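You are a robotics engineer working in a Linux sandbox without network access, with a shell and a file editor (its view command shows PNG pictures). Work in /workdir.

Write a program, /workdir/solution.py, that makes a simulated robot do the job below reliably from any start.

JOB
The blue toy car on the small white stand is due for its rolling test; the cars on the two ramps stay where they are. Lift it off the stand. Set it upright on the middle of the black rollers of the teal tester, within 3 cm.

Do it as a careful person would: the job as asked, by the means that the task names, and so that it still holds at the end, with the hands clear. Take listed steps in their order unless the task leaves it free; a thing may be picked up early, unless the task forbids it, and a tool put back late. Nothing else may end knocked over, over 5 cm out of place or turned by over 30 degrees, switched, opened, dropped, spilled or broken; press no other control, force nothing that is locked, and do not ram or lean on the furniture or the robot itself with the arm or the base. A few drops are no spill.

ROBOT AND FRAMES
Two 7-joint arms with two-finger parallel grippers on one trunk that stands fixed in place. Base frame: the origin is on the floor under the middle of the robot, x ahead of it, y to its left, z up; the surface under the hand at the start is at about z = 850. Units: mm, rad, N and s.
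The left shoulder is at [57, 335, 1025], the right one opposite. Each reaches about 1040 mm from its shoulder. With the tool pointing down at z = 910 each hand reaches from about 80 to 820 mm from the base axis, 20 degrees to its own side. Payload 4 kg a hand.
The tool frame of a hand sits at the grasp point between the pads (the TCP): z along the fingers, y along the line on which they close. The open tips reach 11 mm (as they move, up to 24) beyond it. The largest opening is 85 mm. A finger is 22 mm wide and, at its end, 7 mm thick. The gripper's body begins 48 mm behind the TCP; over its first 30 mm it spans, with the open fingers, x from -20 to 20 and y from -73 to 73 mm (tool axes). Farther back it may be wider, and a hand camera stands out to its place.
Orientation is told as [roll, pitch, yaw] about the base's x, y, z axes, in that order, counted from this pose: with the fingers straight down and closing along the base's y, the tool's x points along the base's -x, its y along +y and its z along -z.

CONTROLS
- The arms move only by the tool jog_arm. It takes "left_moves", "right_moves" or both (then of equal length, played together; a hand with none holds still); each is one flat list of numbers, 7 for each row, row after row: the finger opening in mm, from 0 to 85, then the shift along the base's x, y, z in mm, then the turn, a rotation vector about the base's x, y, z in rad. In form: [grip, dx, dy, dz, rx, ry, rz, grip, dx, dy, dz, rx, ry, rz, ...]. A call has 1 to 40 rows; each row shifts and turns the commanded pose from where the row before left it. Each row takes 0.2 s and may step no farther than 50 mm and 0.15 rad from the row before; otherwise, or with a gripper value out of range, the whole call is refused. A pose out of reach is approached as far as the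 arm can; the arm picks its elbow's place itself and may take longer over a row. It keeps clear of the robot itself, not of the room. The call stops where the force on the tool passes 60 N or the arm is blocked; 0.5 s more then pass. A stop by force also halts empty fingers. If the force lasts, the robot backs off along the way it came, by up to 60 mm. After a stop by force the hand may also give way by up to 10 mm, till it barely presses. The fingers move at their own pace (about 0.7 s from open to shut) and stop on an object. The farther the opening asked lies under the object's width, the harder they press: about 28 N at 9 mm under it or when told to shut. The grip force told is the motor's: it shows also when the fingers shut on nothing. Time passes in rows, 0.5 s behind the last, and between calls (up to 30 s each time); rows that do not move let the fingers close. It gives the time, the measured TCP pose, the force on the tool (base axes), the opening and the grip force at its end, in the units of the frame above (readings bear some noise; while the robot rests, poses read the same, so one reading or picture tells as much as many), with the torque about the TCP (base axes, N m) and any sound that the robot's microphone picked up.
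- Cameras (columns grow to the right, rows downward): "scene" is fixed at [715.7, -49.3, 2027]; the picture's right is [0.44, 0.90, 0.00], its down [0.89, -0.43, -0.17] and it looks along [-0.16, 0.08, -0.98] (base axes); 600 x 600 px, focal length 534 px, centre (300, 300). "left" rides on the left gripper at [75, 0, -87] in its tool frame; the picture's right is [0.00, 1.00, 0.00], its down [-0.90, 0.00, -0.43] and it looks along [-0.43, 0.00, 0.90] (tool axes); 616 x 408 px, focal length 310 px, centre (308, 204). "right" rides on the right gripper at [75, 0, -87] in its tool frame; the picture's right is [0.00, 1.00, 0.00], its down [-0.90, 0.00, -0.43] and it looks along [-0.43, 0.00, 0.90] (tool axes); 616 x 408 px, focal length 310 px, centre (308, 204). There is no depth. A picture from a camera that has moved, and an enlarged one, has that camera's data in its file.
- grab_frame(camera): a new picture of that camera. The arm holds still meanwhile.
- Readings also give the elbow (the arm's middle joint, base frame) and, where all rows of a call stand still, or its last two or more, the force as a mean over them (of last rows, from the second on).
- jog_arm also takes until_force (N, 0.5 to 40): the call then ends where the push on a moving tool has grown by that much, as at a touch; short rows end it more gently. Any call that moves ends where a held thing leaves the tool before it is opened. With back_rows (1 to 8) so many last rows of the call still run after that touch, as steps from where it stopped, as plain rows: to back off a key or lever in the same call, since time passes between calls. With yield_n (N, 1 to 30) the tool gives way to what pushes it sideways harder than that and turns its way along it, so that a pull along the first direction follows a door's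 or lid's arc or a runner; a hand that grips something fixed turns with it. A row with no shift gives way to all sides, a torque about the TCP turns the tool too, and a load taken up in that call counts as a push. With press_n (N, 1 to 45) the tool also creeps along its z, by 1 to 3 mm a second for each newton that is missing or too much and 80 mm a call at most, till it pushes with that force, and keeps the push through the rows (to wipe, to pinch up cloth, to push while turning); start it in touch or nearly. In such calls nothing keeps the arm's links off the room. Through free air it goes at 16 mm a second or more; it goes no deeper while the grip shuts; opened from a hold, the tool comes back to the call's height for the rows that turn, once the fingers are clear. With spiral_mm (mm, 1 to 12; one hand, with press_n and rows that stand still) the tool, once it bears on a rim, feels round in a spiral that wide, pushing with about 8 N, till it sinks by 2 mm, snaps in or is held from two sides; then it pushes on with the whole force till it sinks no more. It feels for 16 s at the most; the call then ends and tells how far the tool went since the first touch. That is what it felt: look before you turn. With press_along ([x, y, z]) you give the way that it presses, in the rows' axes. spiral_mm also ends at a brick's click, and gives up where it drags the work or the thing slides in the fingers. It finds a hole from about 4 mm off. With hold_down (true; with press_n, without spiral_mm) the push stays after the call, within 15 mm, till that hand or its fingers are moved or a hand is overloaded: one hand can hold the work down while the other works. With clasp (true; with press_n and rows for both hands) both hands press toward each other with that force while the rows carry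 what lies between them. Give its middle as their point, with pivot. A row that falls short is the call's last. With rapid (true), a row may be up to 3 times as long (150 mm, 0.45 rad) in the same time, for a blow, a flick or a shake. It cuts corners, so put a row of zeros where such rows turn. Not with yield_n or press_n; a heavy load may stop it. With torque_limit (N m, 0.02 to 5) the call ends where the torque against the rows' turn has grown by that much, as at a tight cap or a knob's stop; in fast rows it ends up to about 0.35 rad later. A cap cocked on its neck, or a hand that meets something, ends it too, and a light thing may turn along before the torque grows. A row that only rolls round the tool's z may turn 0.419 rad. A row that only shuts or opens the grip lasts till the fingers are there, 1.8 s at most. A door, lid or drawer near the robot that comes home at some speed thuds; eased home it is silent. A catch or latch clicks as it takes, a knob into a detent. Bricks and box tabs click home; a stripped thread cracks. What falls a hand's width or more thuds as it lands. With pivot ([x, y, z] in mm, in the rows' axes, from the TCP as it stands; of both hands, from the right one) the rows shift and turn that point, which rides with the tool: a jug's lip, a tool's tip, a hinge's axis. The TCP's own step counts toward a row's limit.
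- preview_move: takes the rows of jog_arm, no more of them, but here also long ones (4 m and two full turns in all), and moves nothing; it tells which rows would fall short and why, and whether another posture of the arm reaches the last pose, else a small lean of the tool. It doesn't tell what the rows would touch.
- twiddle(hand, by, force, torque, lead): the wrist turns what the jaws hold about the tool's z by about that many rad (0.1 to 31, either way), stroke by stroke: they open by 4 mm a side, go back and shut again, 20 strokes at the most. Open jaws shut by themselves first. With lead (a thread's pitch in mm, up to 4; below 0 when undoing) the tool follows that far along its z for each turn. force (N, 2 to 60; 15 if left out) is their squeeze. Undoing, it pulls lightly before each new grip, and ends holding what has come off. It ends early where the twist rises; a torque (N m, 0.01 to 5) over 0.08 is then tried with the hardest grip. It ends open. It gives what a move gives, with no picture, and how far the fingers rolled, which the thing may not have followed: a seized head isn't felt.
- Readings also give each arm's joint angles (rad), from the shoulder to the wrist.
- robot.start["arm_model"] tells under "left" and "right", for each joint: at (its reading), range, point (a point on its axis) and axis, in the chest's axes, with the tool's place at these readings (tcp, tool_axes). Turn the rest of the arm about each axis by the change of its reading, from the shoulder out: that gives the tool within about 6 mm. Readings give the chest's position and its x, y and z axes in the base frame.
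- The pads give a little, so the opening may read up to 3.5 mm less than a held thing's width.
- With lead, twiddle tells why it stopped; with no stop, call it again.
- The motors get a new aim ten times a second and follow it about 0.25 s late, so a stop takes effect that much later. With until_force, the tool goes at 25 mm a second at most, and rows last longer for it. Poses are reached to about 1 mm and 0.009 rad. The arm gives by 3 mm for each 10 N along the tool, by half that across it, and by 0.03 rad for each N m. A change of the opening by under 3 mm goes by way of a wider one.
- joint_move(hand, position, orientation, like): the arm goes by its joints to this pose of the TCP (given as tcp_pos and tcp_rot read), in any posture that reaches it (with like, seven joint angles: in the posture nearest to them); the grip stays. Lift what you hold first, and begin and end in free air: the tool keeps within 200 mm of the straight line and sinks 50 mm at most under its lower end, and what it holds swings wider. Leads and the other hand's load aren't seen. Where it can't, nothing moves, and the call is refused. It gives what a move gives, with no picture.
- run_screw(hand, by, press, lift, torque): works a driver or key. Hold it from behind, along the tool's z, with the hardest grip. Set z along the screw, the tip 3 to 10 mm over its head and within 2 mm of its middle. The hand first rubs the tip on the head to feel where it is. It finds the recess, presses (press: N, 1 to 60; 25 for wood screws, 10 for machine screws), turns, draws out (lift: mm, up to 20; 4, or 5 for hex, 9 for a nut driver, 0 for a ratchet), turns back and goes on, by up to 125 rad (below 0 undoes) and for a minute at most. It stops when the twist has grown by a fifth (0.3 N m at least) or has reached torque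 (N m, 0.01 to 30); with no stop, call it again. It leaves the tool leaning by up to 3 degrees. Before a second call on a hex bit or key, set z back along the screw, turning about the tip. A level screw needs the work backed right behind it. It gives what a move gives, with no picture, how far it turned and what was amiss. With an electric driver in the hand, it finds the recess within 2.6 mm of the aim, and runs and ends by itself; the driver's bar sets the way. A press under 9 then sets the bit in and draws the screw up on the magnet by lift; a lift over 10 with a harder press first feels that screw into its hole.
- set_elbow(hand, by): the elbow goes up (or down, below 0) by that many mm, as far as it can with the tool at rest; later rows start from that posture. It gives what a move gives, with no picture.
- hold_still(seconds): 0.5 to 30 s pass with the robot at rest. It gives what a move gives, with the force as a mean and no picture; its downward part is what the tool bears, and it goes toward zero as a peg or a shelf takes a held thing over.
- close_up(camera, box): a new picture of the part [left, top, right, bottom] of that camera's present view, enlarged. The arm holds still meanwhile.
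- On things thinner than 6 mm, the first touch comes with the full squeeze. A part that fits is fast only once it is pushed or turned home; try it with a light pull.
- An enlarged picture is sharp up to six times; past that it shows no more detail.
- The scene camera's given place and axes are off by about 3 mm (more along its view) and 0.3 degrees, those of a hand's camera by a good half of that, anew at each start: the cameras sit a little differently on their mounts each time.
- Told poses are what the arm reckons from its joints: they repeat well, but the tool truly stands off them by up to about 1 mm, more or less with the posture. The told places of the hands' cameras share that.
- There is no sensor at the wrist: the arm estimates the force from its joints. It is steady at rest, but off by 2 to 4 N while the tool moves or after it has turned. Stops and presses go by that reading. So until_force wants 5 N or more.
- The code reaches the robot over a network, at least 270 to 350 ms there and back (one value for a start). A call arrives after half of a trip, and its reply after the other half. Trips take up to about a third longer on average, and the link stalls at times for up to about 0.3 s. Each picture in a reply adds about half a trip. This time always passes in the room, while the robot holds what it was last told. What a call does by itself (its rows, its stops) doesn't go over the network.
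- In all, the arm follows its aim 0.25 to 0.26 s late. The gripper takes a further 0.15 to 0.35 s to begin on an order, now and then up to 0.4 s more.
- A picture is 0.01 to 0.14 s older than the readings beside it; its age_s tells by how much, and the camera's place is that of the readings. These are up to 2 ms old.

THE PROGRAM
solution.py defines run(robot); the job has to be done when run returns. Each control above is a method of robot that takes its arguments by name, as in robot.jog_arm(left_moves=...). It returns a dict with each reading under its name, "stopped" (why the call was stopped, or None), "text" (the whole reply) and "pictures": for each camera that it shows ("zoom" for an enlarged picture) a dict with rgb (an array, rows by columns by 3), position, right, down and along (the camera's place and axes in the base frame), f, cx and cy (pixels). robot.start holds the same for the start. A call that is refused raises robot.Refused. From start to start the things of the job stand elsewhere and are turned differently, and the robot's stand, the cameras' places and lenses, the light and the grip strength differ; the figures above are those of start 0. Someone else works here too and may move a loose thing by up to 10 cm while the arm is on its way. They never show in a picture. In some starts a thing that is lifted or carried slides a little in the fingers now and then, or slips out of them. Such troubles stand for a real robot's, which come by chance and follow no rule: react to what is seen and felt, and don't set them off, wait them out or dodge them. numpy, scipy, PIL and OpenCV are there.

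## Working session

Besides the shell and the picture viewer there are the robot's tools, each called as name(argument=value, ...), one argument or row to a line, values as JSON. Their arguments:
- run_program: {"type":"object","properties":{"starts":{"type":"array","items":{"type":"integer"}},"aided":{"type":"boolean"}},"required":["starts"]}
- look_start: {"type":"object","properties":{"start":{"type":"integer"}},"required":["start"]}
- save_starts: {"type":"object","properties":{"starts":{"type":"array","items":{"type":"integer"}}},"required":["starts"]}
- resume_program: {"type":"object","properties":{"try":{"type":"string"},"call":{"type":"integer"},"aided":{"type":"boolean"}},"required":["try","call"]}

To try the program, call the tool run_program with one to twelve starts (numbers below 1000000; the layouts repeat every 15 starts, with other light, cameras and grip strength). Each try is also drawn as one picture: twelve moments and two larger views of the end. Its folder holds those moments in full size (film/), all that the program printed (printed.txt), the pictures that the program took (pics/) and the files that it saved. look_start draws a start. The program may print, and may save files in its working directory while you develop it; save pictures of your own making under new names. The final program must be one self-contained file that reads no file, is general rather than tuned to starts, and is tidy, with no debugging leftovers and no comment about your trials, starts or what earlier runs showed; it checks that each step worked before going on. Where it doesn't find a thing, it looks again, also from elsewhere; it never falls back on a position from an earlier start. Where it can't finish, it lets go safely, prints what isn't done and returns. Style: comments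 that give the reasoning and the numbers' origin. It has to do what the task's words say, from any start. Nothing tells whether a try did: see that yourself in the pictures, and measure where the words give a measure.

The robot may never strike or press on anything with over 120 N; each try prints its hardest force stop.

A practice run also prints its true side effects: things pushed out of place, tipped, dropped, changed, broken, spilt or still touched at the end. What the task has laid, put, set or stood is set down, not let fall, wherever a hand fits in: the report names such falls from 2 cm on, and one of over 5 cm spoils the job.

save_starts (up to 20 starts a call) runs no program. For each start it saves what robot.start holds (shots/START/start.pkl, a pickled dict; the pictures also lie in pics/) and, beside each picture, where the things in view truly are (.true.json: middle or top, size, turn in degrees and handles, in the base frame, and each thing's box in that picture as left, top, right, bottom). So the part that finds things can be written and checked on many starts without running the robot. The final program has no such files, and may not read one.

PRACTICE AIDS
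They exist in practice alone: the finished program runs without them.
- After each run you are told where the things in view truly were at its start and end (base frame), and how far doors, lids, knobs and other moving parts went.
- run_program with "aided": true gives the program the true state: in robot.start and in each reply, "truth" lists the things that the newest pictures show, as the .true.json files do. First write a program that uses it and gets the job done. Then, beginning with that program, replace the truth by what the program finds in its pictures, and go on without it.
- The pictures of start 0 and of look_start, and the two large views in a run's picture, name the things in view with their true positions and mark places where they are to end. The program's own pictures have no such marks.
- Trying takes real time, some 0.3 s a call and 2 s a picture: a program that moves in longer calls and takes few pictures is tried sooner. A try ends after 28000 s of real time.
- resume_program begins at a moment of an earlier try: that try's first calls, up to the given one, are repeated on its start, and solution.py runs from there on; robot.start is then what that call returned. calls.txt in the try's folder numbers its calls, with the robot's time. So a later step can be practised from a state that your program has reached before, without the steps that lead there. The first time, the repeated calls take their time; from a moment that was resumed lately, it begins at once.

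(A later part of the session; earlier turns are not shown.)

run_program(
  starts=[54,55,56,57,58,59,60,61,62,63],
)

```text
start 54: the program ran to its end; ended at 36 s after 20 calls; force stops 0; side effects: none; picture: runs/029_start54/film.png
truly, at the start (base frame, mm): toy car middle [587.0, 142.0, 915.0], turned -35.0 degrees; tester rollers top [785.0, -165.0, 899.0], turned -90.0 degrees; car roof middle [597.0, 156.0, 941.0], turned -35.0 degrees; roof screw middle [601.0, 162.0, 942.0], turned -35.0 degrees; bonnet screw middle [568.0, 115.0, 923.0], turned -35.0 degrees; front right wheel middle [529.0, 123.0, 897.0], turned to 0.0 degrees (shut 0.0, open 360.0); rear right wheel middle [586.0, 205.0, 897.0], turned to 0.0 degrees (shut 0.0, open 360.0); front left wheel middle [589.0, 81.0, 897.0], turned to 0.0 degrees (shut 0.0, open 360.0); rear left wheel middle [646.0, 163.0, 897.0], turned to 0.0 degrees (shut 0.0, open 360.0); car roof middle [560.0, -185.0, 853.0], turned -80.0 degrees; start button middle [619.0, -135.0, 887.0], slid to -0.0 (shut 0.0, open 3.0); spare screw middle [539.0, -275.0, 858.0], turned -70.0 degrees; spare screw middle [530.0, -288.0, 859.0], turned -55.0 degrees; cordless screwdriver middle [635.0, -315.0, 975.0], turned -90.0 degrees; stop button middle [619.0, -195.0, 887.0], slid to -0.0 (shut 0.0, open 3.0); parts tray middle [532.0, -300.0, 862.0], turned -92.0 degrees
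truly, at the end (base frame, mm): toy car middle [785.0, -165.0, 934.0], turned -90.0 degrees; bonnet screw middle [752.0, -164.0, 942.0], turned -90.0 degrees; car roof middle [802.0, -165.0, 961.0], turned -90.0 degrees; roof screw middle [809.0, -165.0, 961.0], turned -90.0 degrees; front left wheel middle [736.0, -201.0, 916.0], turned to 10.7 degrees (shut 0.0, open 360.0); front right wheel middle [736.0, -128.0, 916.0], turned to 8.8 degrees (shut 0.0, open 360.0); first test roller middle [722.0, -165.0, 894.0], turned to -0.0 degrees (shut 0.0, open 360.0); second test roller middle [749.0, -165.0, 894.0], turned to 0.0 degrees (shut 0.0, open 360.0); cordless screwdriver middle [635.0, -315.0, 975.0], turned -90.0 degrees; stop button middle [619.0, -195.0, 887.0], slid to -0.0 (shut 0.0, open 3.0); start button middle [619.0, -135.0, 887.0], slid to -0.0 (shut 0.0, open 3.0); rear right wheel middle [836.0, -128.0, 916.0], turned to 9.4 degrees (shut 0.0, open 360.0); third test roller middle [822.0, -165.0, 894.0], turned to -0.0 degrees (shut 0.0, open 360.0); fourth test roller middle [849.0, -165.0, 894.0], turned to 0.0 degrees (shut 0.0, open 360.0); car roof middle [560.0, -185.0, 853.0], turned -80.0 degrees; parts tray middle [532.0, -300.0, 862.0], turned -92.0 degrees
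truly, parts that move: front right wheel turns from 0 (shut) to 360 (open) degrees: 0 at the start, 0 to 8.8 on the way, 8.8 at the end; rear right wheel turns from 0 (shut) to 360 (open) degrees: 0 at the start, 0 to 9.4 on the way, 9.4 at the end; front left wheel turns from 0 (shut) to 360 (open) degrees: 0 at the start, 0 to 10.7 on the way, 10.7 at the end; rear left wheel turns from 0 (shut) to 360 (open) degrees: 0 at the start, 0 to 7.9 on the way, 7.9 at the end; start button slides from 0 (shut) to 3 (open) mm: -0 at the start, -0 to -0 on the way, -0 at the end; stop button slides from 0 (shut) to 3 (open) mm: -0 at the start, -0 to -0 on the way, -0 at the end; first test roller turns from 0 (shut) to 360 (open) degrees: 0 at the start, 0 to 0 on the way, -0 at the end; second test roller turns from 0 (shut) to 360 (open) degrees: 0 at the start, 0 to 0 on the way, 0 at the end
Done: the car stands on the rollers, 3 mm from their middle.

start 55: the program ran to its end; ended at 37 s after 20 calls; force stops 0; side effects: none; picture: runs/029_start55/film.png
truly, at the start (base frame, mm): toy car middle [637.0, 92.0, 915.0], turned -35.0 degrees; tester rollers top [835.0, -215.0, 899.0], turned -90.0 degrees; front right wheel middle [579.0, 73.0, 897.0], turned to 0.0 degrees (shut 0.0, open 360.0); car roof middle [647.0, 106.0, 941.0], turned -35.0 degrees; roof screw middle [651.0, 112.0, 942.0], turned -35.0 degrees; bonnet screw middle [618.0, 65.0, 923.0], turned -35.0 degrees; rear right wheel middle [636.0, 155.0, 897.0], turned to 0.0 degrees (shut 0.0, open 360.0); direction switch middle [666.0, -365.0, 1039.0], slid to -5.0 (shut -5.0, open 5.0); front left wheel middle [639.0, 31.0, 897.0], turned to 0.0 degrees (shut 0.0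, open 360.0); spare screw middle [570.0, -326.0, 858.0], turned 10.0 degrees; spare screw middle [589.0, -325.0, 858.0], turned -70.0 degrees; spare screw middle [580.0, -338.0, 859.0], turned -55.0 degrees; cordless screwdriver middle [685.0, -365.0, 975.0], turned -90.0 degrees; rear left wheel middle [696.0, 113.0, 897.0], turned to 0.0 degrees (shut 0.0, open 360.0); start button middle [669.0, -185.0, 887.0], slid to -0.0 (shut 0.0, open 3.0); parts tray middle [582.0, -350.0, 862.0], turned -92.0 degrees
truly, at the end (base frame, mm): toy car middle [835.0, -216.0, 934.0], turned -90.0 degrees; bonnet screw middle [802.0, -216.0, 942.0], turned -90.0 degrees; car roof middle [853.0, -216.0, 961.0], turned -90.0 degrees; roof screw middle [859.0, -216.0, 961.0], turned -90.0 degrees; front right wheel middle [786.0, -179.0, 916.0], turned to 15.7 degrees (shut 0.0, open 360.0); front left wheel middle [786.0, -253.0, 916.0], turned to 17.0 degrees (shut 0.0, open 360.0); direction switch middle [666.0, -365.0, 1039.0], slid to -5.0 (shut -5.0, open 5.0); first test roller middle [772.0, -215.0, 894.0], turned to -0.0 degrees (shut 0.0, open 360.0); second test roller middle [799.0, -215.0, 894.0], turned to -0.0 degrees (shut 0.0, open 360.0); cordless screwdriver middle [685.0, -365.0, 975.0], turned -90.0 degrees; stop button middle [669.0, -245.0, 887.0], slid to -0.0 (shut 0.0, open 3.0); start button middle [669.0, -185.0, 887.0], slid to -0.0 (shut 0.0, open 3.0); rear right wheel middle [886.0, -180.0, 916.0], turned to 13.8 degrees (shut 0.0, open 360.0); third test roller middle [872.0, -215.0, 894.0], turned to 0.0 degrees (shut 0.0, open 360.0); fourth test roller middle [899.0, -215.0, 894.0], turned to 0.0 degrees (shut 0.0, open 360.0); car roof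 middle [645.0, -85.0, 853.0], turned -80.0 degrees
truly, parts that move: front right wheel turns from 0 (shut) to 360 (open) degrees: 0 at the start, 0 to 15.7 on the way, 15.7 at the end; rear right wheel turns from 0 (shut) to 360 (open) degrees: 0 at the start, 0 to 13.8 on the way, 13.8 at the end; direction switch slides from -5 (shut) to 5 (open) mm: -5 at the start, -5 to -5 on the way, -5 at the end; front left wheel turns from 0 (shut) to 360 (open) degrees: 0 at the start, 0 to 17 on the way, 17 at the end; rear left wheel turns from 0 (shut) to 360 (open) degrees: 0 at the start, 0 to 13.8 on the way, 13.8 at the end; start button slides from 0 (shut) to 3 (open) mm: -0 at the start, -0 to -0 on the way, -0 at the end; stop button slides from 0 (shut) to 3 (open) mm: -0 at the start, -0 to -0 on the way, -0 at the end; first test roller turns from 0 (shut) to 360 (open) degrees: 0 at the start, 0 to 0 on the way, -0 at the end
Done: the car stands on the rollers, 4 mm from their middle.

start 56: the program ran to its end; ended at 49 s after 32 calls; force stops 0; side effects: none; picture: runs/029_start56/film.png
truly, at the start (base frame, mm): toy car middle [587.0, 92.0, 915.0], turned -35.0 degrees; tester rollers top [785.0, -215.0, 899.0], turned -90.0 degrees; direction switch middle [615.0, -365.0, 1039.0], slid to -5.0 (shut -5.0, open 5.0); cordless screwdriver middle [635.0, -365.0, 975.0], turned -90.0 degrees; front right wheel middle [529.0, 73.0, 897.0], turned to 0.0 degrees (shut 0.0, open 360.0); bonnet screw middle [568.0, 65.0, 923.0], turned -35.0 degrees; car roof middle [597.0, 106.0, 941.0], turned -35.0 degrees; roof screw middle [601.0, 112.0, 942.0], turned -35.0 degrees; spare screw middle [520.0, -326.0, 858.0], turned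 10.0 degrees; spare screw middle [539.0, -325.0, 858.0], turned -70.0 degrees; spare screw middle [530.0, -338.0, 859.0], turned -55.0 degrees; stop button middle [619.0, -245.0, 887.0], slid to -0.0 (shut 0.0, open 3.0); parts tray middle [532.0, -350.0, 862.0], turned -92.0 degrees; car roof middle [560.0, -153.0, 853.0], turned -80.0 degrees; start button middle [619.0, -185.0, 887.0], slid to -0.0 (shut 0.0, open 3.0); spare screw middle [544.0, -338.0, 858.0], turned 15.0 degrees
truly, at the end (base frame, mm): toy car middle [785.0, -215.0, 934.0], turned -90.0 degrees; bonnet screw middle [752.0, -215.0, 942.0], turned -90.0 degrees; car roof middle [802.0, -215.0, 961.0], turned -90.0 degrees; front left wheel middle [736.0, -252.0, 916.0], turned to 11.6 degrees (shut 0.0, open 360.0); front right wheel middle [736.0, -178.0, 916.0], turned to 12.2 degrees (shut 0.0, open 360.0); roof screw middle [809.0, -215.0, 961.0], turned -90.0 degrees; direction switch middle [615.0, -365.0, 1039.0], slid to -5.0 (shut -5.0, open 5.0); first test roller middle [722.0, -215.0, 894.0], turned to -0.0 degrees (shut 0.0, open 360.0); cordless screwdriver middle [635.0, -365.0, 975.0], turned -90.0 degrees; second test roller middle [749.0, -215.0, 894.0], turned to 0.0 degrees (shut 0.0, open 360.0); start button middle [619.0, -185.0, 887.0], slid to -0.0 (shut 0.0, open 3.0); stop button middle [619.0, -245.0, 887.0], slid to -0.0 (shut 0.0, open 3.0); rear right wheel middle [836.0, -179.0, 916.0], turned to 3.6 degrees (shut 0.0, open 360.0); third test roller middle [822.0, -215.0, 894.0], turned to -0.0 degrees (shut 0.0, open 360.0); fourth test roller middle [849.0, -215.0, 894.0], turned to 0.0 degrees (shut 0.0, open 360.0); car roof middle [560.0, -153.0, 853.0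], turned -80.0 degrees
truly, parts that move: direction switch slides from -5 (shut) to 5 (open) mm: -5 at the start, -5 to -5 on the way, -5 at the end; front right wheel turns from 0 (shut) to 360 (open) degrees: 0 at the start, 0 to 12.2 on the way, 12.2 at the end; stop button slides from 0 (shut) to 3 (open) mm: -0 at the start, -0 to -0 on the way, -0 at the end; start button slides from 0 (shut) to 3 (open) mm: -0 at the start, -0 to -0 on the way, -0 at the end; front left wheel turns from 0 (shut) to 360 (open) degrees: 0 at the start, 0 to 11.6 on the way, 11.6 at the end; first test roller turns from 0 (shut) to 360 (open) degrees: 0 at the start, 0 to 0 on the way, -0 at the end; second test roller turns from 0 (shut) to 360 (open) degrees: 0 at the start, 0 to 0 on the way, 0 at the end; third test roller turns from 0 (shut) to 360 (open) degrees: 0 at the start, 0 to 0 on the way, -0 at the end
The car is not on the rollers yet; going on from where it is now.
Done: the car stands on the rollers, 5 mm from their middle.

start 57: the program ran to its end; ended at 30 s after 18 calls; force stops 0; side effects: none; picture: runs/029_start57/film.png
truly, at the start (base frame, mm): toy car middle [587.0, 192.0, 915.0], turned -35.0 degrees; tester rollers top [785.0, -115.0, 899.0], turned -90.0 degrees; direction switch middle [615.0, -265.0, 1039.0], slid to -5.0 (shut -5.0, open 5.0); cordless screwdriver middle [635.0, -265.0, 975.0], turned -90.0 degrees; spare screw middle [520.0, -226.0, 858.0], turned 10.0 degrees; spare screw middle [530.0, -238.0, 859.0], turned -55.0 degrees; spare screw middle [539.0, -225.0, 858.0], turned -70.0 degrees; parts tray middle [532.0, -250.0, 862.0], turned -92.0 degrees; spare screw middle [530.0, -256.0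, 858.0], turned -130.0 degrees; spare screw middle [544.0, -238.0, 858.0], turned 15.0 degrees; stop button middle [619.0, -145.0, 887.0], slid to -0.0 (shut 0.0, open 3.0); car roof middle [432.0, 761.0, 933.0], turned -90.0 degrees; roof screw middle [438.0, 761.0, 935.0], turned -90.0 degrees; bonnet screw middle [385.0, 762.0, 907.0], turned -90.0 degrees; front left wheel middle [373.0, 725.0, 878.0], turned to 0.1 degrees (shut 0.0, open 360.0); start button middle [619.0, -85.0, 887.0], slid to -0.0 (shut 0.0, open 3.0)
truly, at the end (base frame, mm): toy car middle [785.0, -115.0, 934.0], turned -90.0 degrees; tester rollers top [785.0, -115.0, 899.0], turned -90.0 degrees; bonnet screw middle [752.0, -115.0, 942.0], turned -90.0 degrees; car roof middle [802.0, -115.0, 961.0], turned -90.0 degrees; roof screw middle [809.0, -115.0, 961.0], turned -90.0 degrees; front right wheel middle [736.0, -78.0, 916.0], turned to 11.4 degrees (shut 0.0, open 360.0); front left wheel middle [736.0, -152.0, 916.0], turned to 9.6 degrees (shut 0.0, open 360.0); first test roller middle [722.0, -115.0, 894.0], turned to -0.1 degrees (shut 0.0, open 360.0); second test roller middle [749.0, -115.0, 894.0], turned to 0.0 degrees (shut 0.0, open 360.0); cordless screwdriver middle [635.0, -265.0, 975.0], turned -90.0 degrees; start button middle [619.0, -85.0, 887.0], slid to -0.0 (shut 0.0, open 3.0); stop button middle [619.0, -145.0, 887.0], slid to -0.0 (shut 0.0, open 3.0); rear right wheel middle [836.0, -78.0, 916.0], turned to 8.8 degrees (shut 0.0, open 360.0); third test roller middle [822.0, -115.0, 894.0], turned to -0.1 degrees (shut 0.0, open 360.0); fourth test roller middle [849.0, -115.0, 894.0], turned to 0.0 degrees (shut 0.0, open 360.0); car roof middle [617.0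, 14.0, 853.0], turned -80.0 degrees
truly, parts that move: direction switch slides from -5 (shut) to 5 (open) mm: -5 at the start, -5 to -5 on the way, -5 at the end; stop button slides from 0 (shut) to 3 (open) mm: -0 at the start, -0 to -0 on the way, -0 at the end; front left wheel turns from 0 (shut) to 360 (open) degrees: 0.1 at the start, 0.1 to 9.6 on the way, 9.6 at the end; start button slides from 0 (shut) to 3 (open) mm: -0 at the start, -0 to -0 on the way, -0 at the end; first test roller turns from 0 (shut) to 360 (open) degrees: 0 at the start, -0.1 to 0 on the way, -0.1 at the end; second test roller turns from 0 (shut) to 360 (open) degrees: 0 at the start, 0 to 0 on the way, 0 at the end; third test roller turns from 0 (shut) to 360 (open) degrees: 0 at the start, -0.1 to 0 on the way, -0.1 at the end; fourth test roller turns from 0 (shut) to 360 (open) degrees: 0 at the start, 0 to 0 on the way, 0 at the end
Done: the car stands on the rollers, 4 mm from their middle.

start 58: the program ran to its end; ended at 38 s after 21 calls; force stops 0; side effects: none; picture: runs/029_start58/film.png
truly, at the start (base frame, mm): toy car middle [587.0, 142.0, 915.0], turned -35.0 degrees; tester rollers top [785.0, -165.0, 899.0], turned -90.0 degrees; front right wheel middle [529.0, 123.0, 897.0], turned to 0.0 degrees (shut 0.0, open 360.0); car roof middle [597.0, 156.0, 941.0], turned -35.0 degrees; bonnet screw middle [568.0, 115.0, 923.0], turned -35.0 degrees; roof screw middle [601.0, 162.0, 942.0], turned -35.0 degrees; rear right wheel middle [586.0, 205.0, 897.0], turned to 0.0 degrees (shut 0.0, open 360.0); direction switch middle [615.0, -315.0, 1039.0], slid to -5.0 (shut -5.0, open 5.0); front left wheel middle [589.0, 81.0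, 897.0], turned to 0.0 degrees (shut 0.0, open 360.0); rear left wheel middle [646.0, 163.0, 897.0], turned to 0.0 degrees (shut 0.0, open 360.0); cordless screwdriver middle [635.0, -315.0, 975.0], turned -90.0 degrees; spare screw middle [520.0, -276.0, 858.0], turned 10.0 degrees; spare screw middle [530.0, -288.0, 859.0], turned -55.0 degrees; spare screw middle [539.0, -275.0, 858.0], turned -70.0 degrees; parts tray middle [532.0, -300.0, 862.0], turned -92.0 degrees; spare screw middle [530.0, -306.0, 858.0], turned -130.0 degrees
truly, at the end (base frame, mm): toy car middle [785.0, -167.0, 934.0], turned -90.0 degrees; bonnet screw middle [752.0, -166.0, 942.0], turned -90.0 degrees; car roof middle [803.0, -167.0, 961.0], turned -90.0 degrees; roof screw middle [809.0, -167.0, 961.0], turned -90.0 degrees; front left wheel middle [736.0, -203.0, 916.0], turned to 7.9 degrees (shut 0.0, open 360.0); front right wheel middle [736.0, -130.0, 916.0], turned to 8.3 degrees (shut 0.0, open 360.0); direction switch middle [615.0, -315.0, 1039.0], slid to -5.0 (shut -5.0, open 5.0); first test roller middle [722.0, -165.0, 894.0], turned to -0.0 degrees (shut 0.0, open 360.0); second test roller middle [749.0, -165.0, 894.0], turned to 0.0 degrees (shut 0.0, open 360.0); cordless screwdriver middle [635.0, -315.0, 975.0], turned -90.0 degrees; stop button middle [619.0, -195.0, 887.0], slid to -0.0 (shut 0.0, open 3.0); start button middle [619.0, -135.0, 887.0], slid to -0.0 (shut 0.0, open 3.0); rear right wheel middle [836.0, -130.0, 916.0], turned to 7.6 degrees (shut 0.0, open 360.0); third test roller middle [822.0, -165.0, 894.0], turned to -0.0 degrees (shut 0.0, open 360.0); fourth test roller middle [849.0, -165.0, 894.0], turned to 0.0 degrees (shut 0.0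, open 360.0); car roof middle [665.0, -36.0, 853.0], turned -80.0 degrees
truly, parts that move: front right wheel turns from 0 (shut) to 360 (open) degrees: 0 at the start, 0 to 8.3 on the way, 8.3 at the end; rear right wheel turns from 0 (shut) to 360 (open) degrees: 0 at the start, 0 to 7.6 on the way, 7.6 at the end; direction switch slides from -5 (shut) to 5 (open) mm: -5 at the start, -5 to -5 on the way, -5 at the end; front left wheel turns from 0 (shut) to 360 (open) degrees: 0 at the start, 0 to 7.9 on the way, 7.9 at the end; rear left wheel turns from 0 (shut) to 360 (open) degrees: 0 at the start, 0 to 7.7 on the way, 7.7 at the end; stop button slides from 0 (shut) to 3 (open) mm: -0 at the start, -0 to -0 on the way, -0 at the end; start button slides from 0 (shut) to 3 (open) mm: -0 at the start, -0 to -0 on the way, -0 at the end; first test roller turns from 0 (shut) to 360 (open) degrees: 0 at the start, 0 to 0 on the way, -0 at the end
Done: the car stands on the rollers, 3 mm from their middle.

start 59: the program ran to its end; ended at 88 s after 49 calls; force stops 0; side effects: none; picture: runs/029_start59/film.png
truly, at the start (base frame, mm): toy car middle [637.0, 142.0, 915.0], turned -35.0 degrees; tester rollers top [835.0, -165.0, 899.0], turned -90.0 degrees; front right wheel middle [579.0, 123.0, 897.0], turned to 0.0 degrees (shut 0.0, open 360.0); bonnet screw middle [618.0, 115.0, 923.0], turned -35.0 degrees; car roof middle [647.0, 156.0, 941.0], turned -35.0 degrees; direction switch middle [665.0, -315.0, 1039.0], slid to -5.0 (shut -5.0, open 5.0); roof screw middle [651.0, 162.0, 942.0], turned -35.0 degrees; car roof middle [548.0, -36.0, 853.0], turned -80.0 degrees; spare screw middle [570.0, -276.0,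 858.0], turned 10.0 degrees; rear right wheel middle [636.0, 205.0, 897.0], turned to 0.0 degrees (shut 0.0, open 360.0); front left wheel middle [639.0, 81.0, 897.0], turned to 0.0 degrees (shut 0.0, open 360.0); spare screw middle [589.0, -275.0, 858.0], turned -70.0 degrees; spare screw middle [580.0, -288.0, 859.0], turned -55.0 degrees; cordless screwdriver middle [685.0, -315.0, 975.0], turned -90.0 degrees; start button middle [669.0, -135.0, 887.0], slid to -0.0 (shut 0.0, open 3.0); stop button middle [669.0, -195.0, 887.0], slid to -0.0 (shut 0.0, open 3.0)
truly, at the end (base frame, mm): toy car middle [835.0, -166.0, 934.0], turned -90.0 degrees; tester rollers top [835.0, -165.0, 899.0], turned -90.0 degrees; bonnet screw middle [802.0, -166.0, 942.0], turned -90.0 degrees; direction switch middle [665.0, -315.0, 1039.0], slid to -5.0 (shut -5.0, open 5.0); front left wheel middle [786.0, -202.0, 916.0], turned to 156.7 degrees (shut 0.0, open 360.0); front right wheel middle [786.0, -129.0, 916.0], turned to 91.0 degrees (shut 0.0, open 360.0); cordless screwdriver middle [685.0, -315.0, 975.0], turned -90.0 degrees; car roof middle [852.0, -166.0, 961.0], turned -90.0 degrees; first test roller middle [772.0, -165.0, 894.0], turned to -0.0 degrees (shut 0.0, open 360.0); start button middle [669.0, -135.0, 887.0], slid to -0.0 (shut 0.0, open 3.0); stop button middle [669.0, -195.0, 887.0], slid to -0.0 (shut 0.0, open 3.0); roof screw middle [859.0, -166.0, 961.0], turned -90.0 degrees; second test roller middle [799.0, -165.0, 894.0], turned to 0.0 degrees (shut 0.0, open 360.0); rear left wheel middle [886.0, -203.0, 916.0], turned to -319.2 degrees (shut 0.0, open 360.0); rear right wheel middle [886.0, -129.0, 916.0], turned to -335.4 degrees (shut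 0.0, open 360.0); third test roller middle [872.0, -165.0, 894.0], turned to -0.0 degrees (shut 0.0, open 360.0)
truly, parts that move: front right wheel turns from 0 (shut) to 360 (open) degrees: 0 at the start, -184 to 91 on the way, 91 at the end; direction switch slides from -5 (shut) to 5 (open) mm: -5 at the start, -5 to -5 on the way, -5 at the end; rear right wheel turns from 0 (shut) to 360 (open) degrees: 0 at the start, -357.8 to 0 on the way, -335.4 at the end; front left wheel turns from 0 (shut) to 360 (open) degrees: 0 at the start, -118.3 to 156.7 on the way, 156.7 at the end; start button slides from 0 (shut) to 3 (open) mm: -0 at the start, -0 to -0 on the way, -0 at the end; stop button slides from 0 (shut) to 3 (open) mm: -0 at the start, -0 to -0 on the way, -0 at the end; first test roller turns from 0 (shut) to 360 (open) degrees: 0 at the start, 0 to 0 on the way, -0 at the end; second test roller turns from 0 (shut) to 360 (open) degrees: 0 at the start, 0 to 0 on the way, 0 at the end
The car is not on the rollers yet; going on from where it is now.
The car is not on the rollers yet; going on from where it is now.
Done: the car stands on the rollers, 2 mm from their middle.

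start 60: the program ran to its end; ended at 37 s after 20 calls; force stops 0; side effects: none; picture: runs/029_start60/film.png
truly, at the start (base frame, mm): toy car middle [637.0, 92.0, 915.0], turned -35.0 degrees; tester rollers top [835.0, -215.0, 899.0], turned -90.0 degrees; front right wheel middle [579.0, 73.0, 897.0], turned to 0.0 degrees (shut 0.0, open 360.0); car roof middle [647.0, 106.0, 941.0], turned -35.0 degrees; roof screw middle [651.0, 112.0, 942.0], turned -35.0 degrees; bonnet screw middle [618.0, 65.0, 923.0], turned -35.0 degrees; rear right wheel middle [636.0, 155.0, 897.0], turned to 0.0 degrees (shut 0.0, open 360.0); front left wheel middle [639.0, 31.0, 897.0], turned to 0.0 degrees (shut 0.0, open 360.0); direction switch middle [665.0, -365.0, 1039.0], slid to -5.0 (shut -5.0, open 5.0); rear left wheel middle [696.0, 113.0, 897.0], turned to 0.0 degrees (shut 0.0, open 360.0); car roof middle [521.0, -86.0, 853.0], turned -80.0 degrees; cordless screwdriver middle [685.0, -365.0, 975.0], turned -90.0 degrees; spare screw middle [580.0, -338.0, 859.0], turned -55.0 degrees; spare screw middle [589.0, -325.0, 858.0], turned -70.0 degrees; parts tray middle [582.0, -350.0, 862.0], turned -92.0 degrees; spare screw middle [580.0, -356.0, 858.0], turned -130.0 degrees
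truly, at the end (base frame, mm): toy car middle [835.0, -216.0, 934.0], turned -90.0 degrees; bonnet screw middle [802.0, -216.0, 942.0], turned -90.0 degrees; car roof middle [852.0, -216.0, 961.0], turned -90.0 degrees; roof screw middle [859.0, -216.0, 961.0], turned -90.0 degrees; front left wheel middle [786.0, -253.0, 916.0], turned to 12.3 degrees (shut 0.0, open 360.0); front right wheel middle [786.0, -179.0, 916.0], turned to 11.4 degrees (shut 0.0, open 360.0); direction switch middle [665.0, -365.0, 1039.0], slid to -5.0 (shut -5.0, open 5.0); first test roller middle [772.0, -215.0, 894.0], turned to -0.0 degrees (shut 0.0, open 360.0); cordless screwdriver middle [685.0, -365.0, 975.0], turned -90.0 degrees; second test roller middle [799.0, -215.0, 894.0], turned to 0.0 degrees (shut 0.0, open 360.0); start button middle [669.0, -185.0, 887.0], slid to -0.0 (shut 0.0, open 3.0); rear right wheel middle [886.0, -180.0, 916.0], turned to 9.4 degrees (shut 0.0, open 360.0); third test roller middle [872.0, -215.0, 894.0], turned to -0.0 degrees (shut 0.0, open 360.0); fourth test roller middle [899.0, -215.0, 894.0], turned to 0.0 degrees (shut 0.0, open 360.0); charging dock cord middle [883.0, -392.0, 855.0]; roller tester cord middle [978.0, -304.0, 858.0]
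truly, parts that move: front right wheel turns from 0 (shut) to 360 (open) degrees: 0 at the start, 0 to 11.4 on the way, 11.4 at the end; rear right wheel turns from 0 (shut) to 360 (open) degrees: 0 at the start, 0 to 9.4 on the way, 9.4 at the end; front left wheel turns from 0 (shut) to 360 (open) degrees: 0 at the start, 0 to 12.3 on the way, 12.3 at the end; direction switch slides from -5 (shut) to 5 (open) mm: -5 at the start, -5 to -5 on the way, -5 at the end; rear left wheel turns from 0 (shut) to 360 (open) degrees: 0 at the start, 0 to 9 on the way, 9 at the end; stop button slides from 0 (shut) to 3 (open) mm: -0 at the start, -0 to -0 on the way, -0 at the end; start button slides from 0 (shut) to 3 (open) mm: -0 at the start, -0 to -0 on the way, -0 at the end; first test roller turns from 0 (shut) to 360 (open) degrees: 0 at the start, 0 to 0 on the way, -0 at the end
Done: the car stands on the rollers, 4 mm from their middle.

start 61: the program ran to its end; ended at 39 s after 20 calls; force stops 0; side effects: none; picture: runs/029_start61/film.png
truly, at the start (base frame, mm): toy car middle [587.0, 192.0, 915.0], turned -35.0 degrees; tester rollers top [785.0, -115.0, 899.0], turned -90.0 degrees; bonnet screw middle [568.0, 165.0, 923.0], turned -35.0 degrees; car roof middle [597.0, 206.0, 941.0], turned -35.0 degrees; front right wheel middle [529.0, 173.0, 897.0], turned to 0.0 degrees (shut 0.0, open 360.0); roof screw middle [601.0, 212.0, 942.0], turned -35.0 degrees; front left wheel middle [589.0, 131.0, 897.0], turned to 0.0 degrees (shut 0.0, open 360.0); rear right wheel middle [586.0, 255.0, 897.0], turned to 0.0 degrees (shut 0.0, open 360.0); rear left wheel middle [646.0, 213.0, 897.0], turned to 0.0 degrees (shut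 0.0, open 360.0); direction switch middle [616.0, -265.0, 1039.0], slid to -5.0 (shut -5.0, open 5.0); cordless screwdriver middle [635.0, -265.0, 975.0], turned -90.0 degrees; spare screw middle [530.0, -238.0, 859.0], turned -55.0 degrees; parts tray middle [532.0, -250.0, 862.0], turned -92.0 degrees; car roof middle [560.0, -107.0, 853.0], turned -80.0 degrees; start button middle [619.0, -85.0, 887.0], slid to -0.0 (shut 0.0, open 3.0); stop button middle [619.0, -145.0, 887.0], slid to -0.0 (shut 0.0, open 3.0)
truly, at the end (base frame, mm): toy car middle [785.0, -116.0, 934.0], turned -90.0 degrees; bonnet screw middle [752.0, -116.0, 942.0], turned -90.0 degrees; car roof middle [802.0, -116.0, 961.0], turned -90.0 degrees; roof screw middle [809.0, -116.0, 961.0], turned -90.0 degrees; front left wheel middle [736.0, -152.0, 916.0], turned to 8.6 degrees (shut 0.0, open 360.0); front right wheel middle [736.0, -79.0, 916.0], turned to 8.0 degrees (shut 0.0, open 360.0); first test roller middle [722.0, -115.0, 894.0], turned to -0.0 degrees (shut 0.0, open 360.0); second test roller middle [749.0, -115.0, 894.0], turned to 0.0 degrees (shut 0.0, open 360.0); cordless screwdriver middle [635.0, -265.0, 975.0], turned -90.0 degrees; stop button middle [619.0, -145.0, 887.0], slid to -0.0 (shut 0.0, open 3.0); start button middle [619.0, -85.0, 887.0], slid to -0.0 (shut 0.0, open 3.0); rear right wheel middle [836.0, -79.0, 916.0], turned to 6.2 degrees (shut 0.0, open 360.0); third test roller middle [822.0, -115.0, 894.0], turned to -0.0 degrees (shut 0.0, open 360.0); fourth test roller middle [849.0, -115.0, 894.0], turned to -0.0 degrees (shut 0.0, open 360.0); car roof middle [560.0, -107.0, 853.0], turned -80.0 degrees; parts tray middle [532.0, -250.0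, 862.0], turned -92.0 degrees
truly, parts that move: front right wheel turns from 0 (shut) to 360 (open) degrees: 0 at the start, 0 to 8 on the way, 8 at the end; front left wheel turns from 0 (shut) to 360 (open) degrees: 0 at the start, 0 to 8.6 on the way, 8.6 at the end; rear right wheel turns from 0 (shut) to 360 (open) degrees: 0 at the start, 0 to 6.2 on the way, 6.2 at the end; rear left wheel turns from 0 (shut) to 360 (open) degrees: 0 at the start, -0.5 to 3.7 on the way, 3.7 at the end; direction switch slides from -5 (shut) to 5 (open) mm: -5 at the start, -5 to -5 on the way, -5 at the end; start button slides from 0 (shut) to 3 (open) mm: -0 at the start, -0 to -0 on the way, -0 at the end; stop button slides from 0 (shut) to 3 (open) mm: -0 at the start, -0 to -0 on the way, -0 at the end; first test roller turns from 0 (shut) to 360 (open) degrees: 0 at the start, 0 to 0 on the way, -0 at the end
Done: the car stands on the rollers, 4 mm from their middle.

start 62: the program ran to its end; ended at 35 s after 20 calls; force stops 0; side effects: none; picture: runs/029_start62/film.png
truly, at the start (base frame, mm): toy car middle [587.0, 142.0, 915.0], turned -35.0 degrees; tester rollers top [785.0, -165.0, 899.0], turned -90.0 degrees; direction switch middle [615.0, -315.0, 1039.0], slid to -5.0 (shut -5.0, open 5.0); spare screw middle [520.0, -276.0, 858.0], turned 10.0 degrees; cordless screwdriver middle [635.0, -315.0, 975.0], turned -90.0 degrees; spare screw middle [539.0, -275.0, 858.0], turned -70.0 degrees; spare screw middle [530.0, -288.0, 859.0], turned -55.0 degrees; car roof middle [473.0, -36.0, 853.0], turned -80.0 degrees; stop button middle [619.0, -195.0, 887.0], slid to -0.0 (shut 0.0, open 3.0); start button middle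 [619.0, -135.0, 887.0], slid to -0.0 (shut 0.0, open 3.0); parts tray middle [532.0, -300.0, 862.0], turned -92.0 degrees; spare screw middle [544.0, -288.0, 858.0], turned 15.0 degrees; spare screw middle [530.0, -306.0, 858.0], turned -130.0 degrees; first test roller middle [722.0, -165.0, 894.0], turned to 0.0 degrees (shut 0.0, open 360.0); spare wheel middle [558.0, -415.0, 860.0], turned -82.0 degrees; front left wheel middle [589.0, 81.0, 897.0], turned to 0.0 degrees (shut 0.0, open 360.0)
truly, at the end (base frame, mm): toy car middle [785.0, -165.0, 934.0], turned -90.0 degrees; bonnet screw middle [752.0, -165.0, 942.0], turned -90.0 degrees; car roof middle [802.0, -165.0, 961.0], turned -90.0 degrees; roof screw middle [809.0, -165.0, 961.0], turned -90.0 degrees; front left wheel middle [736.0, -201.0, 916.0], turned to 8.8 degrees (shut 0.0, open 360.0); front right wheel middle [736.0, -128.0, 916.0], turned to 8.2 degrees (shut 0.0, open 360.0); direction switch middle [615.0, -315.0, 1039.0], slid to -5.0 (shut -5.0, open 5.0); first test roller middle [722.0, -165.0, 894.0], turned to -0.0 degrees (shut 0.0, open 360.0); cordless screwdriver middle [635.0, -315.0, 975.0], turned -90.0 degrees; second test roller middle [749.0, -165.0, 894.0], turned to 0.0 degrees (shut 0.0, open 360.0); stop button middle [619.0, -195.0, 887.0], slid to -0.0 (shut 0.0, open 3.0); start button middle [619.0, -135.0, 887.0], slid to -0.0 (shut 0.0, open 3.0); rear right wheel middle [836.0, -128.0, 916.0], turned to 7.4 degrees (shut 0.0, open 360.0); third test roller middle [822.0, -165.0, 894.0], turned to -0.0 degrees (shut 0.0, open 360.0); fourth test roller middle [849.0, -165.0, 894.0], turned to 0.0 degrees (shut 0.0, open 360.0); spare screw middle [544.0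, -288.0, 858.0], turned 15.0 degrees
truly, parts that move: direction switch slides from -5 (shut) to 5 (open) mm: -5 at the start, -5 to -5 on the way, -5 at the end; stop button slides from 0 (shut) to 3 (open) mm: -0 at the start, -0 to -0 on the way, -0 at the end; start button slides from 0 (shut) to 3 (open) mm: -0 at the start, -0 to -0 on the way, -0 at the end; first test roller turns from 0 (shut) to 360 (open) degrees: 0 at the start, 0 to 0 on the way, -0 at the end; front left wheel turns from 0 (shut) to 360 (open) degrees: 0 at the start, 0 to 8.8 on the way, 8.8 at the end; second test roller turns from 0 (shut) to 360 (open) degrees: 0 at the start, 0 to 0 on the way, 0 at the end; third test roller turns from 0 (shut) to 360 (open) degrees: 0 at the start, 0 to 0 on the way, -0 at the end; fourth test roller turns from 0 (shut) to 360 (open) degrees: 0 at the start, 0 to 0 on the way, 0 at the end
Done: the car stands on the rollers, 3 mm from their middle.

start 63: the program ran to its end; ended at 32 s after 18 calls; force stops 0; side effects: none; picture: runs/029_start63/film.png
truly, at the start (base frame, mm): toy car middle [637.0, 142.0, 915.0], turned -35.0 degrees; tester rollers top [835.0, -165.0, 899.0], turned -90.0 degrees; front left wheel middle [423.0, 675.0, 878.0], turned to 0.1 degrees (shut 0.0, open 360.0); car roof middle [482.0, 711.0, 933.0], turned -90.0 degrees; toy car middle [469.0, 711.0, 904.0], turned -90.0 degrees; rear left wheel middle [522.0, 674.0, 894.0], turned to 0.1 degrees (shut 0.0, open 360.0); front left wheel middle [395.0, 813.0, 878.0], turned to 0.1 degrees (shut 0.0, open 360.0); front left wheel middle [585.0, 675.0, 905.0], turned to 0.3 degrees (shut 0.0, open 360.0); bonnet screw middle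 [407.0, 850.0, 907.0], turned -91.0 degrees; car roof middle [454.0, 849.0, 933.0], turned -91.0 degrees; bonnet screw middle [597.0, 711.0, 933.0], turned -90.0 degrees; roof screw middle [460.0, 849.0, 935.0], turned -91.0 degrees; rear left wheel middle [493.0, 812.0, 894.0], turned to 0.1 degrees (shut 0.0, open 360.0); toy car middle [441.0, 849.0, 904.0], turned -91.0 degrees; toy car middle [631.0, 711.0, 930.0], turned -90.0 degrees; rear left wheel middle [683.0, 674.0, 921.0], turned to 0.3 degrees (shut 0.0, open 360.0)
truly, at the end (base frame, mm): toy car middle [835.0, -166.0, 934.0], turned -90.0 degrees; bonnet screw middle [802.0, -166.0, 942.0], turned -90.0 degrees; car roof middle [853.0, -166.0, 961.0], turned -90.0 degrees; roof screw middle [859.0, -166.0, 961.0], turned -90.0 degrees; front right wheel middle [786.0, -129.0, 916.0], turned to 9.7 degrees (shut 0.0, open 360.0); front left wheel middle [786.0, -203.0, 916.0], turned to 7.0 degrees (shut 0.0, open 360.0); first test roller middle [772.0, -165.0, 894.0], turned to -0.0 degrees (shut 0.0, open 360.0); second test roller middle [799.0, -165.0, 894.0], turned to 0.0 degrees (shut 0.0, open 360.0); cordless screwdriver middle [685.0, -315.0, 975.0], turned -90.0 degrees; start button middle [669.0, -135.0, 887.0], slid to -0.0 (shut 0.0, open 3.0); rear right wheel middle [886.0, -129.0, 916.0], turned to 8.6 degrees (shut 0.0, open 360.0); third test roller middle [872.0, -165.0, 894.0], turned to -0.0 degrees (shut 0.0, open 360.0); fourth test roller middle [899.0, -165.0, 894.0], turned to 0.0 degrees (shut 0.0, open 360.0); front left wheel middle [423.0, 675.0, 878.0], turned to 0.1 degrees (shut 0.0, open 360.0); car roof middle [482.0, 711.0, 933.0], turned -90.0 degrees;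 car roof middle [610.0, -67.0, 853.0], turned -80.0 degrees
truly, parts that move: front left wheel turns from 0 (shut) to 360 (open) degrees: 0.1 at the start, 0.1 to 0.1 on the way, 0.1 at the end; rear left wheel turns from 0 (shut) to 360 (open) degrees: 0.1 at the start, 0.1 to 0.1 on the way, 0.1 at the end; front left wheel turns from 0 (shut) to 360 (open) degrees: 0.1 at the start, 0.1 to 0.1 on the way, 0.1 at the end; front left wheel turns from 0 (shut) to 360 (open) degrees: 0.3 at the start, 0.3 to 0.3 on the way, 0.3 at the end; rear left wheel turns from 0 (shut) to 360 (open) degrees: 0.1 at the start, 0.1 to 0.1 on the way, 0.1 at the end; rear left wheel turns from 0 (shut) to 360 (open) degrees: 0.3 at the start, 0.3 to 0.3 on the way, 0.3 at the end; start button slides from 0 (shut) to 3 (open) mm: -0 at the start, -0 to -0 on the way, -0 at the end; stop button slides from 0 (shut) to 3 (open) mm: -0 at the start, -0 to -0 on the way, -0 at the end
Done: the car stands on the rollers, 3 mm from their middle.
```

View /workdir/runs/029_start56/film.png

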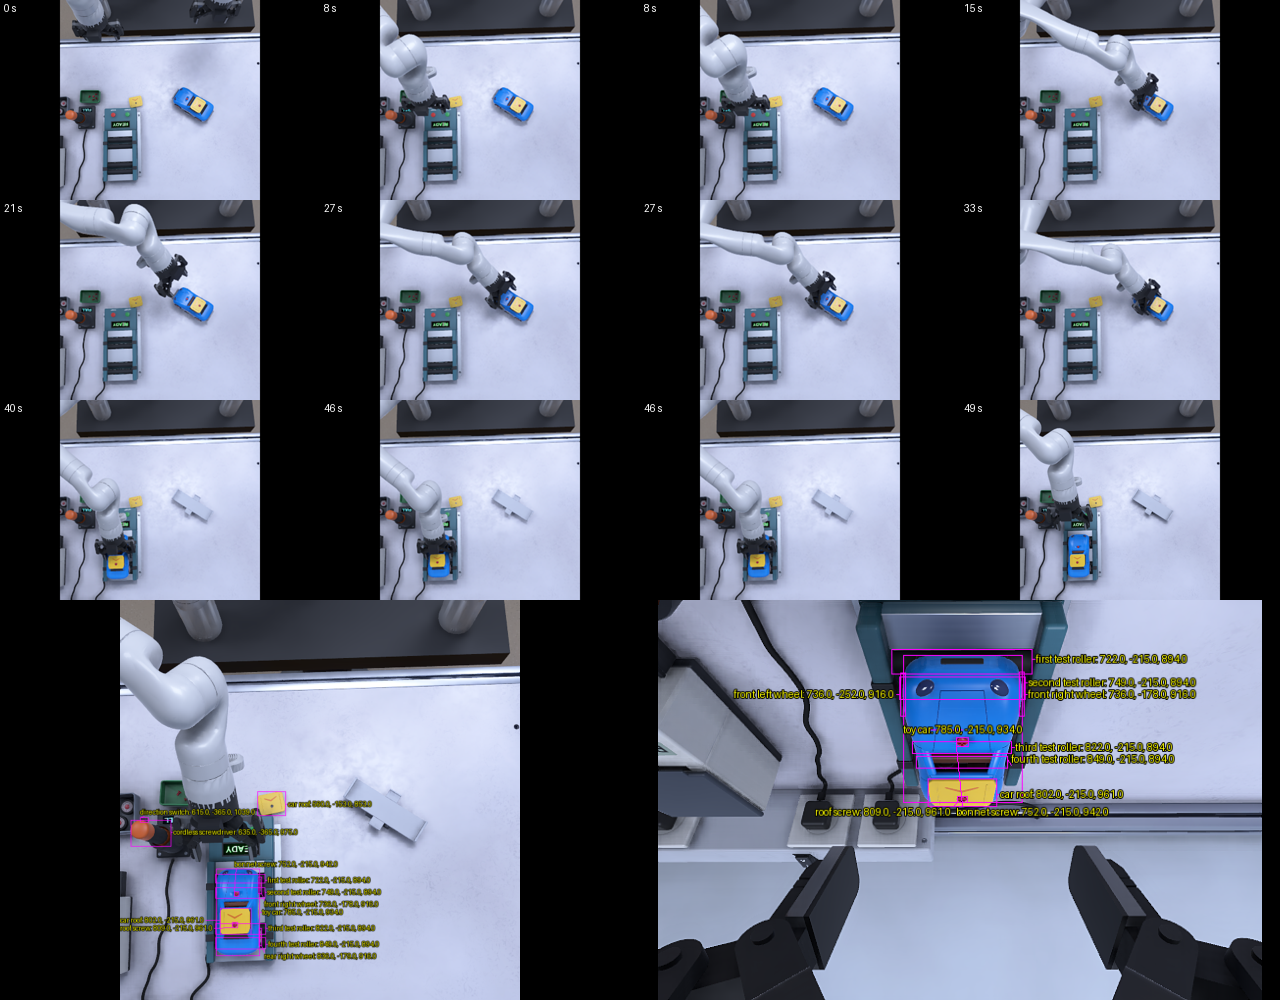

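```bash
cd /workdir && cat runs/029_start56/calls.txt | tr '\n' ';' | sed 's/ s / /g'; cat > dev/pm.py <<'E'
import sys,glob
from PIL import Image, ImageDraw
F=[f for r in sys.argv[1:] for f in sorted(glob.glob(f'runs/{r}/pics/*.png')) if '/000_' not in f]
W,H=308,204; n=5
M=Image.new('RGB',(W*n,H*((len(F)+n-1)//n)))
for i,f in enumerate(F):
    a=Image.open(f).convert('RGB').resize((W,H)); ImageDraw.Draw(a).text((3,3),f.split('/')[1][4:]+' '+f.split('/')[-1],fill='red'); M.paste(a,(W*(i%n),H*(i//n)))
M.save('/tmp/m.png')
E
python dev/pm.py 029_start56 029_start59
```

```text
1 1.0 preview_move;2 4.6 jog_arm;3 4.9 preview_move;4 7.5 jog_arm;5 7.8 grab_frame;6 8.5 preview_move;7 11.8 jog_arm;8 12.1 grab_frame;9 14.6 jog_arm;10 14.9 grab_frame;11 18.6 jog_arm;12 21.1 jog_arm;13 21.4 grab_frame;14 22.1 preview_move;15 22.4 preview_move;16 22.7 preview_move;17 23.1 preview_move;18 24.5 jog_arm;19 24.9 grab_frame;20 27.5 jog_arm;21 27.8 grab_frame;22 31.5 jog_arm;23 33.5 jog_arm;24 34.9 jog_arm;25 35.2 grab_frame;26 39.7 jog_arm;27 40.0 grab_frame;28 43.1 jog_arm;29 44.6 jog_arm;30 45.8 jog_arm;31 48.2 jog_arm;32 48.5 grab_frame;
```

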